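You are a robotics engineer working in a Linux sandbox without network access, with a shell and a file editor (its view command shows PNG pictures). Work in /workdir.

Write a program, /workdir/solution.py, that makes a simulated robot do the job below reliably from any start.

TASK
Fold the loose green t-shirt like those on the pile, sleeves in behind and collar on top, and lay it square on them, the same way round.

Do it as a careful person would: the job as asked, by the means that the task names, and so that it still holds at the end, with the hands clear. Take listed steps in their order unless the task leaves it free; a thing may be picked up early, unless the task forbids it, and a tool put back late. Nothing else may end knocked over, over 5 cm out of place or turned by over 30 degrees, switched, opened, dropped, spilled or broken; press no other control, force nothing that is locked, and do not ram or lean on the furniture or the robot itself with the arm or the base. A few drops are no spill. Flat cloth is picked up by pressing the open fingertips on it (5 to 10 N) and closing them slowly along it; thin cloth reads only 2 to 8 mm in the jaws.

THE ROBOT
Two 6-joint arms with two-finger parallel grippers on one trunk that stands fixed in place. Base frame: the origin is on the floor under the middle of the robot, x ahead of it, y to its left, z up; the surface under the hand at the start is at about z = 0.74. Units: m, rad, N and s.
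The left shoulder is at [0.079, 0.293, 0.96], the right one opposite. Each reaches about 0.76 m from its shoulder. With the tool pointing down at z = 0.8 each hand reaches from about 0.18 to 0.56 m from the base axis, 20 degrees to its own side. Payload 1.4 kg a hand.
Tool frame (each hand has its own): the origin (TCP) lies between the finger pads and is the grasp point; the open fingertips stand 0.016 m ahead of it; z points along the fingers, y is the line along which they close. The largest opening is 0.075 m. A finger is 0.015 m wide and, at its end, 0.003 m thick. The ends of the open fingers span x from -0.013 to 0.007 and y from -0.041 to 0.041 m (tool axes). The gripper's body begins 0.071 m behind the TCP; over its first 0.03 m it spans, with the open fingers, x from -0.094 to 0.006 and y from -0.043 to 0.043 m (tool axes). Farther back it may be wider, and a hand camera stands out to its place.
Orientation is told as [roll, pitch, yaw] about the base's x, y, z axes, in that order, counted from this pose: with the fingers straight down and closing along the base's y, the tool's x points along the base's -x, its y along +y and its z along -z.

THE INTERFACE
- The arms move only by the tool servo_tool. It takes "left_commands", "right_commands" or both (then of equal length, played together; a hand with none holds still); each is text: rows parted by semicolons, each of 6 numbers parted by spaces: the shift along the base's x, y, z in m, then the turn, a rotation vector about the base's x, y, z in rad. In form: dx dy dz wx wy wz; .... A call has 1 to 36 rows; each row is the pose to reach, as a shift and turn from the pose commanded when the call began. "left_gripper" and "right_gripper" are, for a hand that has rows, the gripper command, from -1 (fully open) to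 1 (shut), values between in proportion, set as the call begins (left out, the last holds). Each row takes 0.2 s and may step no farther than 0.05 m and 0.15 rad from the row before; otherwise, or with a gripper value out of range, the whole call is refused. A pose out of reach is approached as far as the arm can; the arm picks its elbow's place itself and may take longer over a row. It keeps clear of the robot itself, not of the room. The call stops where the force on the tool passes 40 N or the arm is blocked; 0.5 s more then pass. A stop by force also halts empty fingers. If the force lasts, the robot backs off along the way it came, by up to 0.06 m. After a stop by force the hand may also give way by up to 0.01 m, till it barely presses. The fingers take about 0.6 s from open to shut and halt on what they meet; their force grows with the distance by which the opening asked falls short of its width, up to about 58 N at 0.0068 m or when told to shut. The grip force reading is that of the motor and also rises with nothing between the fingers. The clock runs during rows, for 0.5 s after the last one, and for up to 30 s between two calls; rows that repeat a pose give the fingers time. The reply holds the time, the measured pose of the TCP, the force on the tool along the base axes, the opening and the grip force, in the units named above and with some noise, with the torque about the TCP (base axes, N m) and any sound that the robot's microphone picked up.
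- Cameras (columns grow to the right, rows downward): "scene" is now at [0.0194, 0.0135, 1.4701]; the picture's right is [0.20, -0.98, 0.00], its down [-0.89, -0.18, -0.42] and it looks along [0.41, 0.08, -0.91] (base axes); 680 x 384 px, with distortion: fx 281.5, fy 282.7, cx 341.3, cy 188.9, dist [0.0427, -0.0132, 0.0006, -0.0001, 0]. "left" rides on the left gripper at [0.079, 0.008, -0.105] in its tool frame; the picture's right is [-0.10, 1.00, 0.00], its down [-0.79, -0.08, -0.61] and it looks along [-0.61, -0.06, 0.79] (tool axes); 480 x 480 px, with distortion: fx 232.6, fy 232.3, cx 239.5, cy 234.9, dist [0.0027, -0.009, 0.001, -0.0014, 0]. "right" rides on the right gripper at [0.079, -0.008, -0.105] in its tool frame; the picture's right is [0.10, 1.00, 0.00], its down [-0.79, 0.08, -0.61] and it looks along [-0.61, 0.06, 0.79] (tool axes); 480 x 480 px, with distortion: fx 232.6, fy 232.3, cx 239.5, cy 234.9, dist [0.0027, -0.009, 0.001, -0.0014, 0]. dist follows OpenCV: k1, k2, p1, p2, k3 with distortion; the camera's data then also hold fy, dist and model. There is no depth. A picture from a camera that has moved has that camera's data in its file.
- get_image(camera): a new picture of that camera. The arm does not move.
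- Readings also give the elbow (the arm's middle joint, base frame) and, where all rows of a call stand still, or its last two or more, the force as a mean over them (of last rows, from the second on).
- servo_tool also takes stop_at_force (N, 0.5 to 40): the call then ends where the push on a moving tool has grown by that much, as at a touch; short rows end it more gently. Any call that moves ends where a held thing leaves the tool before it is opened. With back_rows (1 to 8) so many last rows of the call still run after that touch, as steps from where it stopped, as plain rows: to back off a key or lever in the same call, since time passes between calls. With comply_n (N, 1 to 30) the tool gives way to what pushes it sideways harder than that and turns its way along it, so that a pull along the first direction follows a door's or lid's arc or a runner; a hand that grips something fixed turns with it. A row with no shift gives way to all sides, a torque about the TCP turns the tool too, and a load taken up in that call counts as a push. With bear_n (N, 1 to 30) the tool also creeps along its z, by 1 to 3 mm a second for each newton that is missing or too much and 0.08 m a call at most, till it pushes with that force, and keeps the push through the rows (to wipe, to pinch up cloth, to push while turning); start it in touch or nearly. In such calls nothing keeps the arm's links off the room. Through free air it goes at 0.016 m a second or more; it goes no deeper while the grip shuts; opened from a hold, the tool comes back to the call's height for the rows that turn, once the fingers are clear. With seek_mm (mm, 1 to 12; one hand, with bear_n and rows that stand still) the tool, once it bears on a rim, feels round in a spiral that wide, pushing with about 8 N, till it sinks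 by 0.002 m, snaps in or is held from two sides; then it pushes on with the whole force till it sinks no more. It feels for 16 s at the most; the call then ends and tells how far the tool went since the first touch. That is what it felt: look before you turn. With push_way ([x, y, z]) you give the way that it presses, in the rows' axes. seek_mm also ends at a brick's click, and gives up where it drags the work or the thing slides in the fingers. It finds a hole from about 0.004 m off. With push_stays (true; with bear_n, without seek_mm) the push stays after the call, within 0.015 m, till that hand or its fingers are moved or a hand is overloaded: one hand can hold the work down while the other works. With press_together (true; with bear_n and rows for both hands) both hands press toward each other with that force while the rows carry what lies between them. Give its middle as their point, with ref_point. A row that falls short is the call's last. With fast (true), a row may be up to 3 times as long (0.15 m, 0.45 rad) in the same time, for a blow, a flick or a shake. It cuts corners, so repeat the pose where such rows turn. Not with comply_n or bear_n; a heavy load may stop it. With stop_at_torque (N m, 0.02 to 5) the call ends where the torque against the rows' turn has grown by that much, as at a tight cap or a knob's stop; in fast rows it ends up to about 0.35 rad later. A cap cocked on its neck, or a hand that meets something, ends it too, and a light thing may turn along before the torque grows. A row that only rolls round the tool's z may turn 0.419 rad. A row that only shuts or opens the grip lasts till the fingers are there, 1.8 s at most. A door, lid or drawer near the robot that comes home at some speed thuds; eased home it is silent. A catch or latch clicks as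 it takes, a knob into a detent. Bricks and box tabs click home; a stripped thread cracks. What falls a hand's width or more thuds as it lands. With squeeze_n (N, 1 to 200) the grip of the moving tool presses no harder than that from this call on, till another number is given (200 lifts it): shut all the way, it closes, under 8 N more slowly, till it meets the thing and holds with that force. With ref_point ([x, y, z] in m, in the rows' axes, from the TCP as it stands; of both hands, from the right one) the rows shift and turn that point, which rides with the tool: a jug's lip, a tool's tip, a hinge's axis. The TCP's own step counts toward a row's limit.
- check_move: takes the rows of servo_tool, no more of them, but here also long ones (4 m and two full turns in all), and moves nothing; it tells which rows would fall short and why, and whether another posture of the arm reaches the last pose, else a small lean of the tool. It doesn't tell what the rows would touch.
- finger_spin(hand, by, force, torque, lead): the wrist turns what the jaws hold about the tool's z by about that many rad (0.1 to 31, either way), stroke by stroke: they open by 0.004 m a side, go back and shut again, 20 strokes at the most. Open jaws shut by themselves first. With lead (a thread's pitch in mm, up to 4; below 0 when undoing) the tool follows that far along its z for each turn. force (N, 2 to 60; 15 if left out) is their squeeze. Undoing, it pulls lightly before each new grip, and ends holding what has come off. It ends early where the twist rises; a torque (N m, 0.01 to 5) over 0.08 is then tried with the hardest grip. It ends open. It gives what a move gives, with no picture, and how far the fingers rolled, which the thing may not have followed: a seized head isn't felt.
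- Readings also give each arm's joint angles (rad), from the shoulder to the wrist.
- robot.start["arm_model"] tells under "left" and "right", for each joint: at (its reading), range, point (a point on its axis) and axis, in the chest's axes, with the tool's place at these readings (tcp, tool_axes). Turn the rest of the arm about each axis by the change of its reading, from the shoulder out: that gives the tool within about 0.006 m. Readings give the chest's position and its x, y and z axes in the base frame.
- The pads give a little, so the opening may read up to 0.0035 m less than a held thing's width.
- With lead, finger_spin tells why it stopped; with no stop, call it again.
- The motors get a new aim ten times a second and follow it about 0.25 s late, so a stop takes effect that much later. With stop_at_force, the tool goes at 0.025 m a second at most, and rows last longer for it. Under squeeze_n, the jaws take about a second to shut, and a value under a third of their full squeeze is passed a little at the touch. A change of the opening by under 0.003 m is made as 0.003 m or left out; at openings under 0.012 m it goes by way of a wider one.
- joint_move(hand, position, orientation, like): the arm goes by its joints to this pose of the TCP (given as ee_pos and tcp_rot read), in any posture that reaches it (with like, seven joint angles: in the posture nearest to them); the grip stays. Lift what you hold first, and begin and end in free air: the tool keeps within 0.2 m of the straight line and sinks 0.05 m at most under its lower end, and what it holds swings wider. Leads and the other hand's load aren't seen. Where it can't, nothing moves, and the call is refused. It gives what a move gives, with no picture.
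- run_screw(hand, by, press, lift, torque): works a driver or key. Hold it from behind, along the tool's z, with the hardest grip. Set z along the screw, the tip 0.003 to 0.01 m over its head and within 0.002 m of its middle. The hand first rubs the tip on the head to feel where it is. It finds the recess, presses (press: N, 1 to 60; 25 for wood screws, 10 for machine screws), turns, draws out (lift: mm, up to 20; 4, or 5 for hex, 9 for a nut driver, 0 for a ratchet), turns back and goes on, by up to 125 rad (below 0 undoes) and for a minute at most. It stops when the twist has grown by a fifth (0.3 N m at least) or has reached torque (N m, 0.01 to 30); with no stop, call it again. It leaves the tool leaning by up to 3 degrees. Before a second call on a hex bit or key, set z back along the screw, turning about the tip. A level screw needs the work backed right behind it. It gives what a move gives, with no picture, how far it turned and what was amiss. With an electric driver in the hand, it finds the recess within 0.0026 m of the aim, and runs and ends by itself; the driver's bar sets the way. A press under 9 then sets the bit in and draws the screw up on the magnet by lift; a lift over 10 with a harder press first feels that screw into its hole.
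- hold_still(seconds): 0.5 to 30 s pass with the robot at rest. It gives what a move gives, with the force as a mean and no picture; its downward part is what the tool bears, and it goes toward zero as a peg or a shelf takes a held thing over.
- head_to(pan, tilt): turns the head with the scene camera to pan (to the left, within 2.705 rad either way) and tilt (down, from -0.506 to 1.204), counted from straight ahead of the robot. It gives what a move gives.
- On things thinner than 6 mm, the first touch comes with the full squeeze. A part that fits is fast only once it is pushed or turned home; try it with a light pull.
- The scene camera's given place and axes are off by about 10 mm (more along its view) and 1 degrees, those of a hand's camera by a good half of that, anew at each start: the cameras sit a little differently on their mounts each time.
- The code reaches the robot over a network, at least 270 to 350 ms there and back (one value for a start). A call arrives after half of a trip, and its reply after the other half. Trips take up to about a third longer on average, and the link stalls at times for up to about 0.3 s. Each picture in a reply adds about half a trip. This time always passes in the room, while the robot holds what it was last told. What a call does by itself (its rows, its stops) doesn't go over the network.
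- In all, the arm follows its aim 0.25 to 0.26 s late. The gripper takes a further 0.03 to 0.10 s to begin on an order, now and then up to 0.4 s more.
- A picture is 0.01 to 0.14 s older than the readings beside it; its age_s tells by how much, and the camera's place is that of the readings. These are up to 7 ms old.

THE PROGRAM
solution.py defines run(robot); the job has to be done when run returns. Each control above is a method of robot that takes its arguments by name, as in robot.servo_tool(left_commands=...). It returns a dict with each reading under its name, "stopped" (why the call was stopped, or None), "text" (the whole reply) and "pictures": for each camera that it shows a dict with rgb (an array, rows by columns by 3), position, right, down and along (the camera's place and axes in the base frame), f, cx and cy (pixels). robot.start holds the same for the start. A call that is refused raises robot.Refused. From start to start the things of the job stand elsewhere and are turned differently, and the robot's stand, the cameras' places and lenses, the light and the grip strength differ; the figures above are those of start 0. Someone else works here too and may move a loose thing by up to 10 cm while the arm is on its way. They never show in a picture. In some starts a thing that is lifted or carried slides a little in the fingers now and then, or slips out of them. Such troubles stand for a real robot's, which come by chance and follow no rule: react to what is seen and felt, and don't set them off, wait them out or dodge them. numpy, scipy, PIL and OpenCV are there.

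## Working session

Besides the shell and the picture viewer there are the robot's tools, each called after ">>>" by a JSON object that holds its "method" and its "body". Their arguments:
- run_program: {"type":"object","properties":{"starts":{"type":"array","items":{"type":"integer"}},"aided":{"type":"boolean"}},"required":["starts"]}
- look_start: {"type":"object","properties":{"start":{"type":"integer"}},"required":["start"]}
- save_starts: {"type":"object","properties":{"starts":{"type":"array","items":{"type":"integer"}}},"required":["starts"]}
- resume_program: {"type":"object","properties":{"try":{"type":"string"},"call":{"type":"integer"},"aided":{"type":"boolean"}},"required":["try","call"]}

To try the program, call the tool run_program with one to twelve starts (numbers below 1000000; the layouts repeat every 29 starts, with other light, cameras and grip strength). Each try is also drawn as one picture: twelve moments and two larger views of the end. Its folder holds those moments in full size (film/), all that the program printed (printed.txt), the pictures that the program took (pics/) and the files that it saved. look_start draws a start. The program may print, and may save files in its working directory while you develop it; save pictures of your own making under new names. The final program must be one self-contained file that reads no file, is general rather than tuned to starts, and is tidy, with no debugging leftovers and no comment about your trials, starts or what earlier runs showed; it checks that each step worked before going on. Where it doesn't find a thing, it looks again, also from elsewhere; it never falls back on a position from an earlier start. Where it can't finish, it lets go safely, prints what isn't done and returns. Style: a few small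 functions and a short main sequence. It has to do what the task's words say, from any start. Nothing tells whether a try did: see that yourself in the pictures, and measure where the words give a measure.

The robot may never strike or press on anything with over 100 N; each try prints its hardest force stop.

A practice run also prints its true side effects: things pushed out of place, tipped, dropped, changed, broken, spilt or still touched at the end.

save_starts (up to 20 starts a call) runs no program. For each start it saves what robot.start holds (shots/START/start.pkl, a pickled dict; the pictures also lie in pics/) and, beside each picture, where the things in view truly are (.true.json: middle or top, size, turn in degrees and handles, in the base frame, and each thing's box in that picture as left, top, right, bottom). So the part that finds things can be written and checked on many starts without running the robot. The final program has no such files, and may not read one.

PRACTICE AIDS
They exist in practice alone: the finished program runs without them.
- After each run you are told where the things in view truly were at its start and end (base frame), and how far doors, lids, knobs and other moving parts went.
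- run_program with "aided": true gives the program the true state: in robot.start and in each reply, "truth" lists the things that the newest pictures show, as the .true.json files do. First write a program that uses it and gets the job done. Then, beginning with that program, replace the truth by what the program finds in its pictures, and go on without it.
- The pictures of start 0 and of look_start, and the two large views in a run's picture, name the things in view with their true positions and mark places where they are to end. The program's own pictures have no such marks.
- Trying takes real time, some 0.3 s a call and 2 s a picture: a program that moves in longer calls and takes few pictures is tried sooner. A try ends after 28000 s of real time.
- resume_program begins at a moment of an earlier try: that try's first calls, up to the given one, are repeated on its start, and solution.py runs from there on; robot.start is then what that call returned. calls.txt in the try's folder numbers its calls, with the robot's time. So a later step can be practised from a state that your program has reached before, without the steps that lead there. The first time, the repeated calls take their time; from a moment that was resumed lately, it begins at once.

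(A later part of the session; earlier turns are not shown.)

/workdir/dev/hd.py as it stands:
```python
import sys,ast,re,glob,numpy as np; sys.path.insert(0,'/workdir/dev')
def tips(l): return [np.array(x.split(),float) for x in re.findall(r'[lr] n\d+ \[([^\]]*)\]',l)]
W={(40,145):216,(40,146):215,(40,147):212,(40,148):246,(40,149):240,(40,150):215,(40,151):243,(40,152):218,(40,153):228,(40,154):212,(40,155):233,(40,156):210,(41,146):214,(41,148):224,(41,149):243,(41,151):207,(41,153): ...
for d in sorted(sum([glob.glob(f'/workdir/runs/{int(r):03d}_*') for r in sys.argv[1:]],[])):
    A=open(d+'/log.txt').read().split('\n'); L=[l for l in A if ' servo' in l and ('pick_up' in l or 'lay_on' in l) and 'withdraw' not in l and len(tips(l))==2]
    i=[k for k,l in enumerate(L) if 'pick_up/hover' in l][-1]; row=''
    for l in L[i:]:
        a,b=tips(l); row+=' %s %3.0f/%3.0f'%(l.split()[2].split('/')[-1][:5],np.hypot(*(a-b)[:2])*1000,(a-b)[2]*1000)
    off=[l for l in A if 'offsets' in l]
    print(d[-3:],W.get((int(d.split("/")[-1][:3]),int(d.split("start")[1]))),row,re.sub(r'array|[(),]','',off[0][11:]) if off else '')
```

>>> {"method": "run_program", "body": {"starts": [146,148,149,151,153,155,152,119,145,140,129,130], "aided": true}}

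```text
start 146: the program ran to its end; ended at 182 s after 68 calls; force stops 0; side effects: none; picture: runs/047_start146/film.png
truly, at the start (base frame, m): green t-shirt middle [0.553, 0.142, 0.742], its own corners (two of the hem, then the upper outer ends) [[0.28, 0.304, 0.742], [0.308, -0.06, 0.743], [0.7, -0.122, 0.743], [0.659, 0.425, 0.743]], the middle of its top edge [0.776, 0.158, 0.742], 100% lying open; folded green t-shirt middle [0.444, -0.317, 0.771], turned -94.0 degrees; folded green t-shirt middle [0.438, -0.311, 0.75], turned -97.0 degrees
truly, at the end (base frame, m): green t-shirt middle [0.438, -0.314, 0.797], its own corners (two of the hem, then the upper outer ends) [[0.534, -0.28, 0.789], [0.548, -0.358, 0.786], [0.486, -0.266, 0.812], [0.511, -0.305, 0.808]], the middle of its top edge [0.554, -0.338, 0.783], 27% lying open; folded green t-shirt middle [0.444, -0.317, 0.771], turned -94.0 degrees; folded green t-shirt middle [0.438, -0.311, 0.75], turned -97.0 degrees

start 148: the program ran to its end; ended at 177 s after 68 calls; force stops 0; side effects: none; picture: runs/047_start148/film.png
truly, at the start (base frame, m): green t-shirt middle [0.448, 0.156, 0.742], its own corners (two of the hem, then the upper outer ends) [[0.181, 0.327, 0.742], [0.197, -0.037, 0.743], [0.587, -0.112, 0.743], [0.563, 0.436, 0.743]], the middle of its top edge [0.672, 0.166, 0.742], 100% lying open; folded green t-shirt middle [0.418, -0.345, 0.771], turned -89.0 degrees; folded green t-shirt middle [0.412, -0.339, 0.75], turned -91.0 degrees
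truly, at the end (base frame, m): green t-shirt middle [0.418, -0.352, 0.796], its own corners (two of the hem, then the upper outer ends) [[0.515, -0.341, 0.792], [0.516, -0.368, 0.789], [0.48, -0.311, 0.812], [0.459, -0.343, 0.792]], the middle of its top edge [0.535, -0.368, 0.783], 27% lying open; folded green t-shirt middle [0.418, -0.345, 0.771], turned -89.0 degrees; folded green t-shirt middle [0.412, -0.339, 0.75], turned -91.0 degrees

start 149: the program ran to its end; ended at 219 s after 80 calls; force stops 0; side effects: none; picture: runs/047_start149/film.png
truly, at the start (base frame, m): green t-shirt middle [0.513, -0.018, 0.742], its own corners (two of the hem, then the upper outer ends) [[0.248, 0.156, 0.742], [0.259, -0.208, 0.743], [0.648, -0.288, 0.743], [0.631, 0.26, 0.743]], the middle of its top edge [0.737, -0.011, 0.742], 100% lying open
truly, at the end (base frame, m): green t-shirt middle [0.454, -0.465, 0.798], its own corners (two of the hem, then the upper outer ends) [[0.534, -0.387, 0.8], [0.538, -0.444, 0.797], [0.499, -0.415, 0.817], [0.496, -0.461, 0.8]], the middle of its top edge [0.562, -0.426, 0.777], 27% lying open; folded green t-shirt middle [0.448, -0.469, 0.771], turned -73.0 degrees; folded green t-shirt middle [0.44, -0.471, 0.75], turned -74.0 degrees

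start 151: the program ran to its end; ended at 216 s after 80 calls; force stops 0; side effects: none; picture: runs/047_start151/film.png
truly, at the start (base frame, m): green t-shirt middle [0.486, 0.037, 0.742], its own corners (two of the hem, then the upper outer ends) [[0.193, 0.158, 0.742], [0.272, -0.198, 0.743], [0.669, -0.203, 0.743], [0.55, 0.332, 0.743]], the middle of its top edge [0.704, 0.086, 0.742], 100% lying open; folded green t-shirt middle [0.365, -0.396, 0.771], turned -60.0 degrees; folded green t-shirt middle [0.357, -0.394, 0.75], turned -63.0 degrees
truly, at the end (base frame, m): green t-shirt middle [0.377, -0.397, 0.799], its own corners (two of the hem, then the upper outer ends) [[0.452, -0.346, 0.786], [0.458, -0.38, 0.792], [0.406, -0.32, 0.807], [0.428, -0.382, 0.793]], the middle of its top edge [0.493, -0.335, 0.776], 27% lying open; folded green t-shirt middle [0.383, -0.396, 0.771], turned -61.0 degrees; folded green t-shirt middle [0.375, -0.398, 0.75], turned -63.0 degrees

start 153: the program ran to its end; ended at 227 s after 80 calls; force stops 0; side effects: none; picture: runs/047_start153/film.png
truly, at the start (base frame, m): green t-shirt middle [0.469, 0.054, 0.742], its own corners (two of the hem, then the upper outer ends) [[0.215, 0.243, 0.742], [0.204, -0.121, 0.743], [0.588, -0.224, 0.743], [0.604, 0.324, 0.743]], the middle of its top edge [0.693, 0.047, 0.742], 100% lying open; folded green t-shirt middle [0.398, -0.412, 0.771], turned -60.0 degrees; folded green t-shirt middle [0.39, -0.41, 0.75], turned -63.0 degrees
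truly, at the end (base frame, m): green t-shirt middle [0.418, -0.408, 0.798], its own corners (two of the hem, then the upper outer ends) [[0.488, -0.337, 0.793], [0.5, -0.374, 0.792], [0.46, -0.356, 0.801], [0.467, -0.383, 0.797]], the middle of its top edge [0.53, -0.356, 0.778], 28% lying open; folded green t-shirt middle [0.417, -0.407, 0.771], turned -61.0 degrees; folded green t-shirt middle [0.409, -0.409, 0.75], turned -63.0 degrees

start 155: the program ran to its end; ended at 185 s after 68 calls; force stops 0; side effects: none; picture: runs/047_start155/film.png
truly, at the start (base frame, m): green t-shirt middle [0.493, 0.094, 0.742], its own corners (two of the hem, then the upper outer ends) [[0.205, 0.229, 0.742], [0.269, -0.131, 0.743], [0.666, -0.154, 0.743], [0.57, 0.387, 0.743]], the middle of its top edge [0.713, 0.134, 0.742], 100% lying open; folded green t-shirt middle [0.402, -0.302, 0.771], turned -84.0 degrees; folded green t-shirt middle [0.396, -0.297, 0.75], turned -87.0 degrees
truly, at the end (base frame, m): green t-shirt middle [0.404, -0.303, 0.799], its own corners (two of the hem, then the upper outer ends) [[0.47, -0.278, 0.793], [0.502, -0.328, 0.791], [0.457, -0.259, 0.813], [0.449, -0.307, 0.786]], the middle of its top edge [0.523, -0.304, 0.788], 26% lying open; folded green t-shirt middle [0.402, -0.302, 0.771], turned -84.0 degrees; folded green t-shirt middle [0.396, -0.297, 0.75], turned -87.0 degrees

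start 152: the program ran to its end; ended at 186 s after 68 calls; force stops 0; side effects: none; picture: runs/047_start152/film.png
truly, at the start (base frame, m): green t-shirt middle [0.555, 0.085, 0.742], its own corners (two of the hem, then the upper outer ends) [[0.284, 0.251, 0.742], [0.307, -0.113, 0.743], [0.699, -0.181, 0.743], [0.664, 0.367, 0.743]], the middle of its top edge [0.779, 0.099, 0.742], 100% lying open; folded green t-shirt middle [0.423, -0.335, 0.771], turned -77.0 degrees; folded green t-shirt middle [0.416, -0.331, 0.75], turned -80.0 degrees
truly, at the end (base frame, m): green t-shirt middle [0.423, -0.338, 0.797], its own corners (two of the hem, then the upper outer ends) [[0.51, -0.281, 0.798], [0.519, -0.336, 0.789], [0.453, -0.28, 0.804], [0.477, -0.342, 0.801]], the middle of its top edge [0.543, -0.323, 0.78], 26% lying open; folded green t-shirt middle [0.423, -0.335, 0.771], turned -77.0 degrees; folded green t-shirt middle [0.416, -0.331, 0.75], turned -80.0 degrees

start 119: the program ran to its end; ended at 185 s after 68 calls; force stops 0; side effects: none; picture: runs/047_start119/film.png
truly, at the start (base frame, m): green t-shirt middle [0.448, 0.156, 0.742], its own corners (two of the hem, then the upper outer ends) [[0.181, 0.327, 0.742], [0.197, -0.037, 0.743], [0.587, -0.112, 0.743], [0.563, 0.436, 0.743]], the middle of its top edge [0.672, 0.166, 0.742], 100% lying open; folded green t-shirt middle [0.418, -0.345, 0.771], turned -89.0 degrees; folded green t-shirt middle [0.412, -0.339, 0.75], turned -91.0 degrees
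truly, at the end (base frame, m): green t-shirt middle [0.414, -0.343, 0.798], its own corners (two of the hem, then the upper outer ends) [[0.521, -0.315, 0.786], [0.512, -0.338, 0.793], [0.464, -0.293, 0.803], [0.441, -0.362, 0.803]], the middle of its top edge [0.534, -0.349, 0.783], 25% lying open; folded green t-shirt middle [0.418, -0.345, 0.771], turned -89.0 degrees; folded green t-shirt middle [0.412, -0.339, 0.75], turned -91.0 degrees

start 145: the program ran to its end; ended at 224 s after 80 calls; force stops 0; side effects: none; picture: runs/047_start145/film.png
truly, at the start (base frame, m): green t-shirt middle [0.451, 0.04, 0.742], its own corners (two of the hem, then the upper outer ends) [[0.183, 0.209, 0.742], [0.201, -0.155, 0.743], [0.591, -0.227, 0.743], [0.564, 0.321, 0.743]], the middle of its top edge [0.675, 0.052, 0.742], 100% lying open; folded green t-shirt middle [0.274, -0.411, 0.771], turned -86.0 degrees; folded green t-shirt middle [0.268, -0.406, 0.75], turned -88.0 degrees
truly, at the end (base frame, m): green t-shirt middle [0.304, -0.413, 0.797], its own corners (two of the hem, then the upper outer ends) [[0.405, -0.378, 0.784], [0.374, -0.434, 0.797], [0.361, -0.353, 0.808], [0.347, -0.409, 0.792]], the middle of its top edge [0.419, -0.399, 0.776], 26% lying open; folded green t-shirt middle [0.297, -0.415, 0.771], turned -85.0 degrees; folded green t-shirt middle [0.29, -0.415, 0.75], turned -88.0 degrees

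start 140: the program ran to its end; ended at 193 s after 69 calls; force stops 0; side effects: none; picture: runs/047_start140/film.png
truly, at the start (base frame, m): green t-shirt middle [0.495, 0.101, 0.742], its own corners (two of the hem, then the upper outer ends) [[0.215, 0.25, 0.742], [0.259, -0.112, 0.743], [0.654, -0.156, 0.743], [0.587, 0.389, 0.743]], the middle of its top edge [0.717, 0.128, 0.742], 100% lying open; folded green t-shirt middle [0.411, -0.358, 0.771], turned -91.0 degrees; folded green t-shirt middle [0.405, -0.352, 0.75], turned -94.0 degrees
truly, at the end (base frame, m): green t-shirt middle [0.407, -0.354, 0.797], its own corners (two of the hem, then the upper outer ends) [[0.53, -0.308, 0.783], [0.497, -0.36, 0.803], [0.454, -0.31, 0.802], [0.455, -0.347, 0.787]], the middle of its top edge [0.523, -0.363, 0.783], 27% lying open; folded green t-shirt middle [0.411, -0.358, 0.771], turned -92.0 degrees; folded green t-shirt middle [0.405, -0.352, 0.75], turned -94.0 degrees

start 129: the program ran to its end; ended at 225 s after 81 calls; force stops 0; side effects: none; picture: runs/047_start129/film.png
truly, at the start (base frame, m): green t-shirt middle [0.475, -0.047, 0.742], its own corners (two of the hem, then the upper outer ends) [[0.182, 0.076, 0.742], [0.26, -0.281, 0.743], [0.657, -0.288, 0.743], [0.54, 0.248, 0.743]], the middle of its top edge [0.694, 0.0, 0.742], 100% lying open; folded green t-shirt middle [0.288, -0.448, 0.771], turned -90.0 degrees; folded green t-shirt middle [0.282, -0.443, 0.75], turned -93.0 degrees
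truly, at the end (base frame, m): green t-shirt middle [0.301, -0.443, 0.798], its own corners (two of the hem, then the upper outer ends) [[0.385, -0.427, 0.787], [0.408, -0.476, 0.788], [0.343, -0.38, 0.808], [0.371, -0.459, 0.8]], the middle of its top edge [0.421, -0.451, 0.782], 26% lying open; folded green t-shirt middle [0.304, -0.455, 0.771], turned -91.0 degrees; folded green t-shirt middle [0.297, -0.452, 0.75], turned -93.0 degrees

start 130: the program ran to its end; ended at 225 s after 82 calls; force stops 0; side effects: none; picture: runs/047_start130/film.png
truly, at the start (base frame, m): green t-shirt middle [0.47, -0.07, 0.742], its own corners (two of the hem, then the upper outer ends) [[0.201, 0.099, 0.742], [0.22, -0.265, 0.743], [0.61, -0.337, 0.743], [0.583, 0.211, 0.743]], the middle of its top edge [0.694, -0.058, 0.742], 100% lying open; folded green t-shirt middle [0.36, -0.545, 0.771], turned -101.0 degrees; folded green t-shirt middle [0.355, -0.538, 0.75], turned -104.0 degrees
truly, at the end (base frame, m): green t-shirt middle [0.338, -0.548, 0.798], its own corners (two of the hem, then the upper outer ends) [[0.431, -0.55, 0.788], [0.432, -0.577, 0.803], [0.404, -0.527, 0.813], [0.381, -0.547, 0.793]], the middle of its top edge [0.442, -0.586, 0.783], 26% lying open; folded green t-shirt middle [0.339, -0.542, 0.771], turned -101.0 degrees; folded green t-shirt middle [0.334, -0.54, 0.75], turned -103.0 degrees
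```

```bash
cd /workdir/dev; python3 end.py 47 146 148 149 151 153 155 152 119 145 140 129 130; python3 st.py 47; python3 hd.py 47 | cut -c1-120; grep -H "PRINT\|>>" ../runs/047*/log.txt | cut -c12-200 | grep -v "truth" | head -20
```

```text
146 c (  -6    3  16) top 40 neck ( 111  -13   2) hem (  87   43   8) ( 107  -34   5) slv -37 | v@-80  112/-100 @0  115/ -97 @75  121/ -94 far 106
148 c (  -0   -7  15) top 39 neck ( 117  -25   2) hem (  97    2  11) (  98  -25   8) slv -32 | v@-80  116/ -97 @0  120/-107 @75  113/-110 far 120
149 c (   7    2  17) top 42 neck ( 122    8  -4) hem ( 106   53  19) (  93   -2  16) slv -43 | v@-80  128/-106 @0  131/ -96 @75  133/ -92 far 125
151 c (  -6    2  18) top 46 neck ( 126    0  -5) hem (  85   10   5) (  73  -22  11) slv -65 | v@-80  124/ -97 @0  128/-101 @75  132/ -96 far 125
153 c (   0   -1  17) top 42 neck ( 124  -10  -3) hem (  96   27  12) (  89  -11  11) slv -27 | v@-80  124/-106 @0  128/-102 @75  132/-101 far 125
155 c (   2   -1  18) top 49 neck ( 120  -15   7) hem (  70   17  12) (  97  -36  10) slv -47 | v@-80  118/-104 @0  120/ -96 @75  113/-110 far 129
152 c (  -1   -3  16) top 42 neck ( 120  -15  -1) hem (  97   33  17) (  93  -23   8) slv -66 | v@-80  120/-101 @0  123/-103 @75  116/ -96 far 120
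119 c (  -4    2  17) top 44 neck ( 116   -6   2) hem ( 104   28   5) (  94    5  12) slv -69 | v@-80  118/-100 @0  121/ -93 @75  113/ -89 far 115
145 c (   7    1  16) top 42 neck ( 123    5  -5) hem ( 111   27   3) (  75  -26  16) slv -55 | v@-80  118/ -98 @0  120/-101 @75  124/-105 far 125
140 c (  -4    4  16) top 40 neck ( 112   -1   2) hem ( 117   54   2) (  86    1  22) slv -37 | v@-80  118/-102 @0  121/ -97 @75  127/-102 far 113
129 c (  -3   12  17) top 42 neck ( 117    6   1) hem (  80   29   6) ( 104  -19   7) slv -78 | v@-80  121/ -91 @0  124/ -85 @75  133/ -87 far 114
130 c (   0   -6  17) top 41 neck ( 110  -24   2) hem (  92   10   7) (  98  -17  22) slv -24 | v@-80  120/-105 @0  122/-106 @75  118/-107 far 116
047/119 gap 7.3 7.5 | ov  98 hem  82 nk  -9 | ov  66 hem  24 nk -11 u: nk 140 slv 113 139 hem 121 111 z: nk 68 hem 46 45 | ov  69 hem  23 nk  -6
047/129 gap 8.4 7.0 | ov 102 hem  63 nk  -7 | ov  73 hem  40 nk -12 u: nk 162 slv 132 136 hem 106 133 z: nk 58 hem 34 38 | ov  80 hem  49 nk   5
047/130 gap 7.0 5.6 | ov 107 hem  50 nk  -2 | ov  26 hem  19 nk -18 u: nk 142 slv  95 148 hem 100 127 z: nk 61 hem 32 43 | ov  23 hem  26 nk -22
047/140 gap 8.0 6.5 | ov 116 hem  65 nk  -6 | ov  52 hem  35 nk  -2 u: nk 132 slv 108 147 hem 130 112 z: nk 66 hem 36 46 | ov  37 hem  53 nk  -1
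047/145 gap 6.0 7.3 | ov 108 hem  46 nk  -2 | ov  59 hem  51 nk  -4 u: nk 144 slv 112 146 hem 119 113 z: nk 52 hem 29 43 | ov  55 hem  53 nk   7
047/146 gap 8.3 7.6 | ov 101 hem  59 nk -10 | ov  40 hem  55 nk -21 u: nk 129 slv  99 136 hem  97 131 z: nk 61 hem 38 46 | ov  37 hem  77 nk -13
047/148 gap 7.3 7.5 | ov 107 hem  66 nk   3 | ov  39 hem  14 nk -16 u: nk 149 slv  95 148 hem 101 129 z: nk 64 hem 36 55 | ov  32 hem  27 nk -25
047/149 gap 6.1 5.6 | ov 100 hem  67 nk   2 | ov  45 hem  50 nk   5 u: nk 148 slv 120 146 hem 123 107 z: nk 61 hem 16 45 | ov  42 hem  55 nk   9
047/151 gap 6.1 8.3 | ov 131 hem  45 nk  -3 | ov  67 hem  39 nk -12 u: nk 137 slv 114 142 hem 105 115 z: nk 51 hem 33 51 | ov  65 hem  33 nk  -1
047/152 gap 8.0 7.6 | ov 109 hem  49 nk  -3 | ov  73 hem  36 nk -18 u: nk 154 slv 129 143 hem 126 125 z: nk 64 hem 31 42 | ov  66 hem  56 nk -15
047/153 gap 5.9 8.1 | ov 109 hem  85 nk  -5 | ov  33 hem  43 nk -10 u: nk 143 slv 121 130 hem 104 130 z: nk 52 hem 28 42 | ov  27 hem  38 nk -10
047/155 gap 7.6 7.0 | ov 111 hem  76 nk   0 | ov  70 hem  46 nk  -5 u: nk 141 slv  92 144 hem 110 112 z: nk 56 hem 30 40 | ov  47 hem  53 nk -15
119 None  hover 102/ -6 press 104/ -8 stay  95/ -6 stay  83/ -5 pick_  93/-10 lay_o  90/-12 lay_o 115/ -4 stay 118/ -8 [
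129 None  hover 112/ 14 press 112/ 15 stay 102/ 16 stay  92/ 17 pick_ 105/ 23 lay_o  89/ 22 lay_o  93/  8 stay  97/  8 [
130 None  hover 102/ -2 press 101/ -6 stay  92/ -3 stay  80/ -3 pick_  92/ -7 lay_o  91/ -9 lay_o 115/  3 stay 115/  7 [
140 None  hover 100/ -1 press  98/ -1 stay  89/  2 stay  78/  2 pick_  90/  1 lay_o  91/ -5 lay_o 116/  3 stay 118/ -1 [
145 None  hover 109/ -2 press 112/  1 stay 103/  2 stay  94/  3 pick_  98/  8 lay_o  84/  0 lay_o  95/ -7 stay  98/ -9 [
146 None  hover 106/ -4 press 107/ -1 stay  98/  0 stay  86/  1 pick_  98/  2 lay_o  92/ -3 lay_o 110/ -1 stay 115/ -5 [
148 None  hover 105/ -9 press 104/-12 stay  93/ -6 stay  81/ -5 pick_  94/-11 lay_o  91/-14 lay_o 115/-10 stay 122/-16 [
149 None  hover  99/ -8 press 101/-11 stay  92/ -5 stay  81/ -5 pick_  94/ -4 lay_o  87/ -6 lay_o 105/ -4 stay 110/ -7 [
151 None  hover 110/  3 press 109/  4 stay 102/  6 stay  91/  7 pick_  99/ 13 lay_o  92/ 13 lay_o  92/ -9 stay  92/ -7 [
152 None  hover  95/  2 press  95/  0 stay  85/  6 stay  74/  6 pick_  91/  8 lay_o  89/  8 lay_o  99/  9 stay 104/  8 [
153 None  hover 106/  0 press 101/  6 stay  90/  8 stay  78/  8 pick_  96/  9 lay_o  97/  2 lay_o 110/ 11 stay 112/  9 [
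155 None  hover 103/  7 press 106/ 10 stay  98/ 13 stay  87/ 13 pick_  99/ 23 lay_o  85/ 22 lay_o  91/  8 stay  98/  4 [
```

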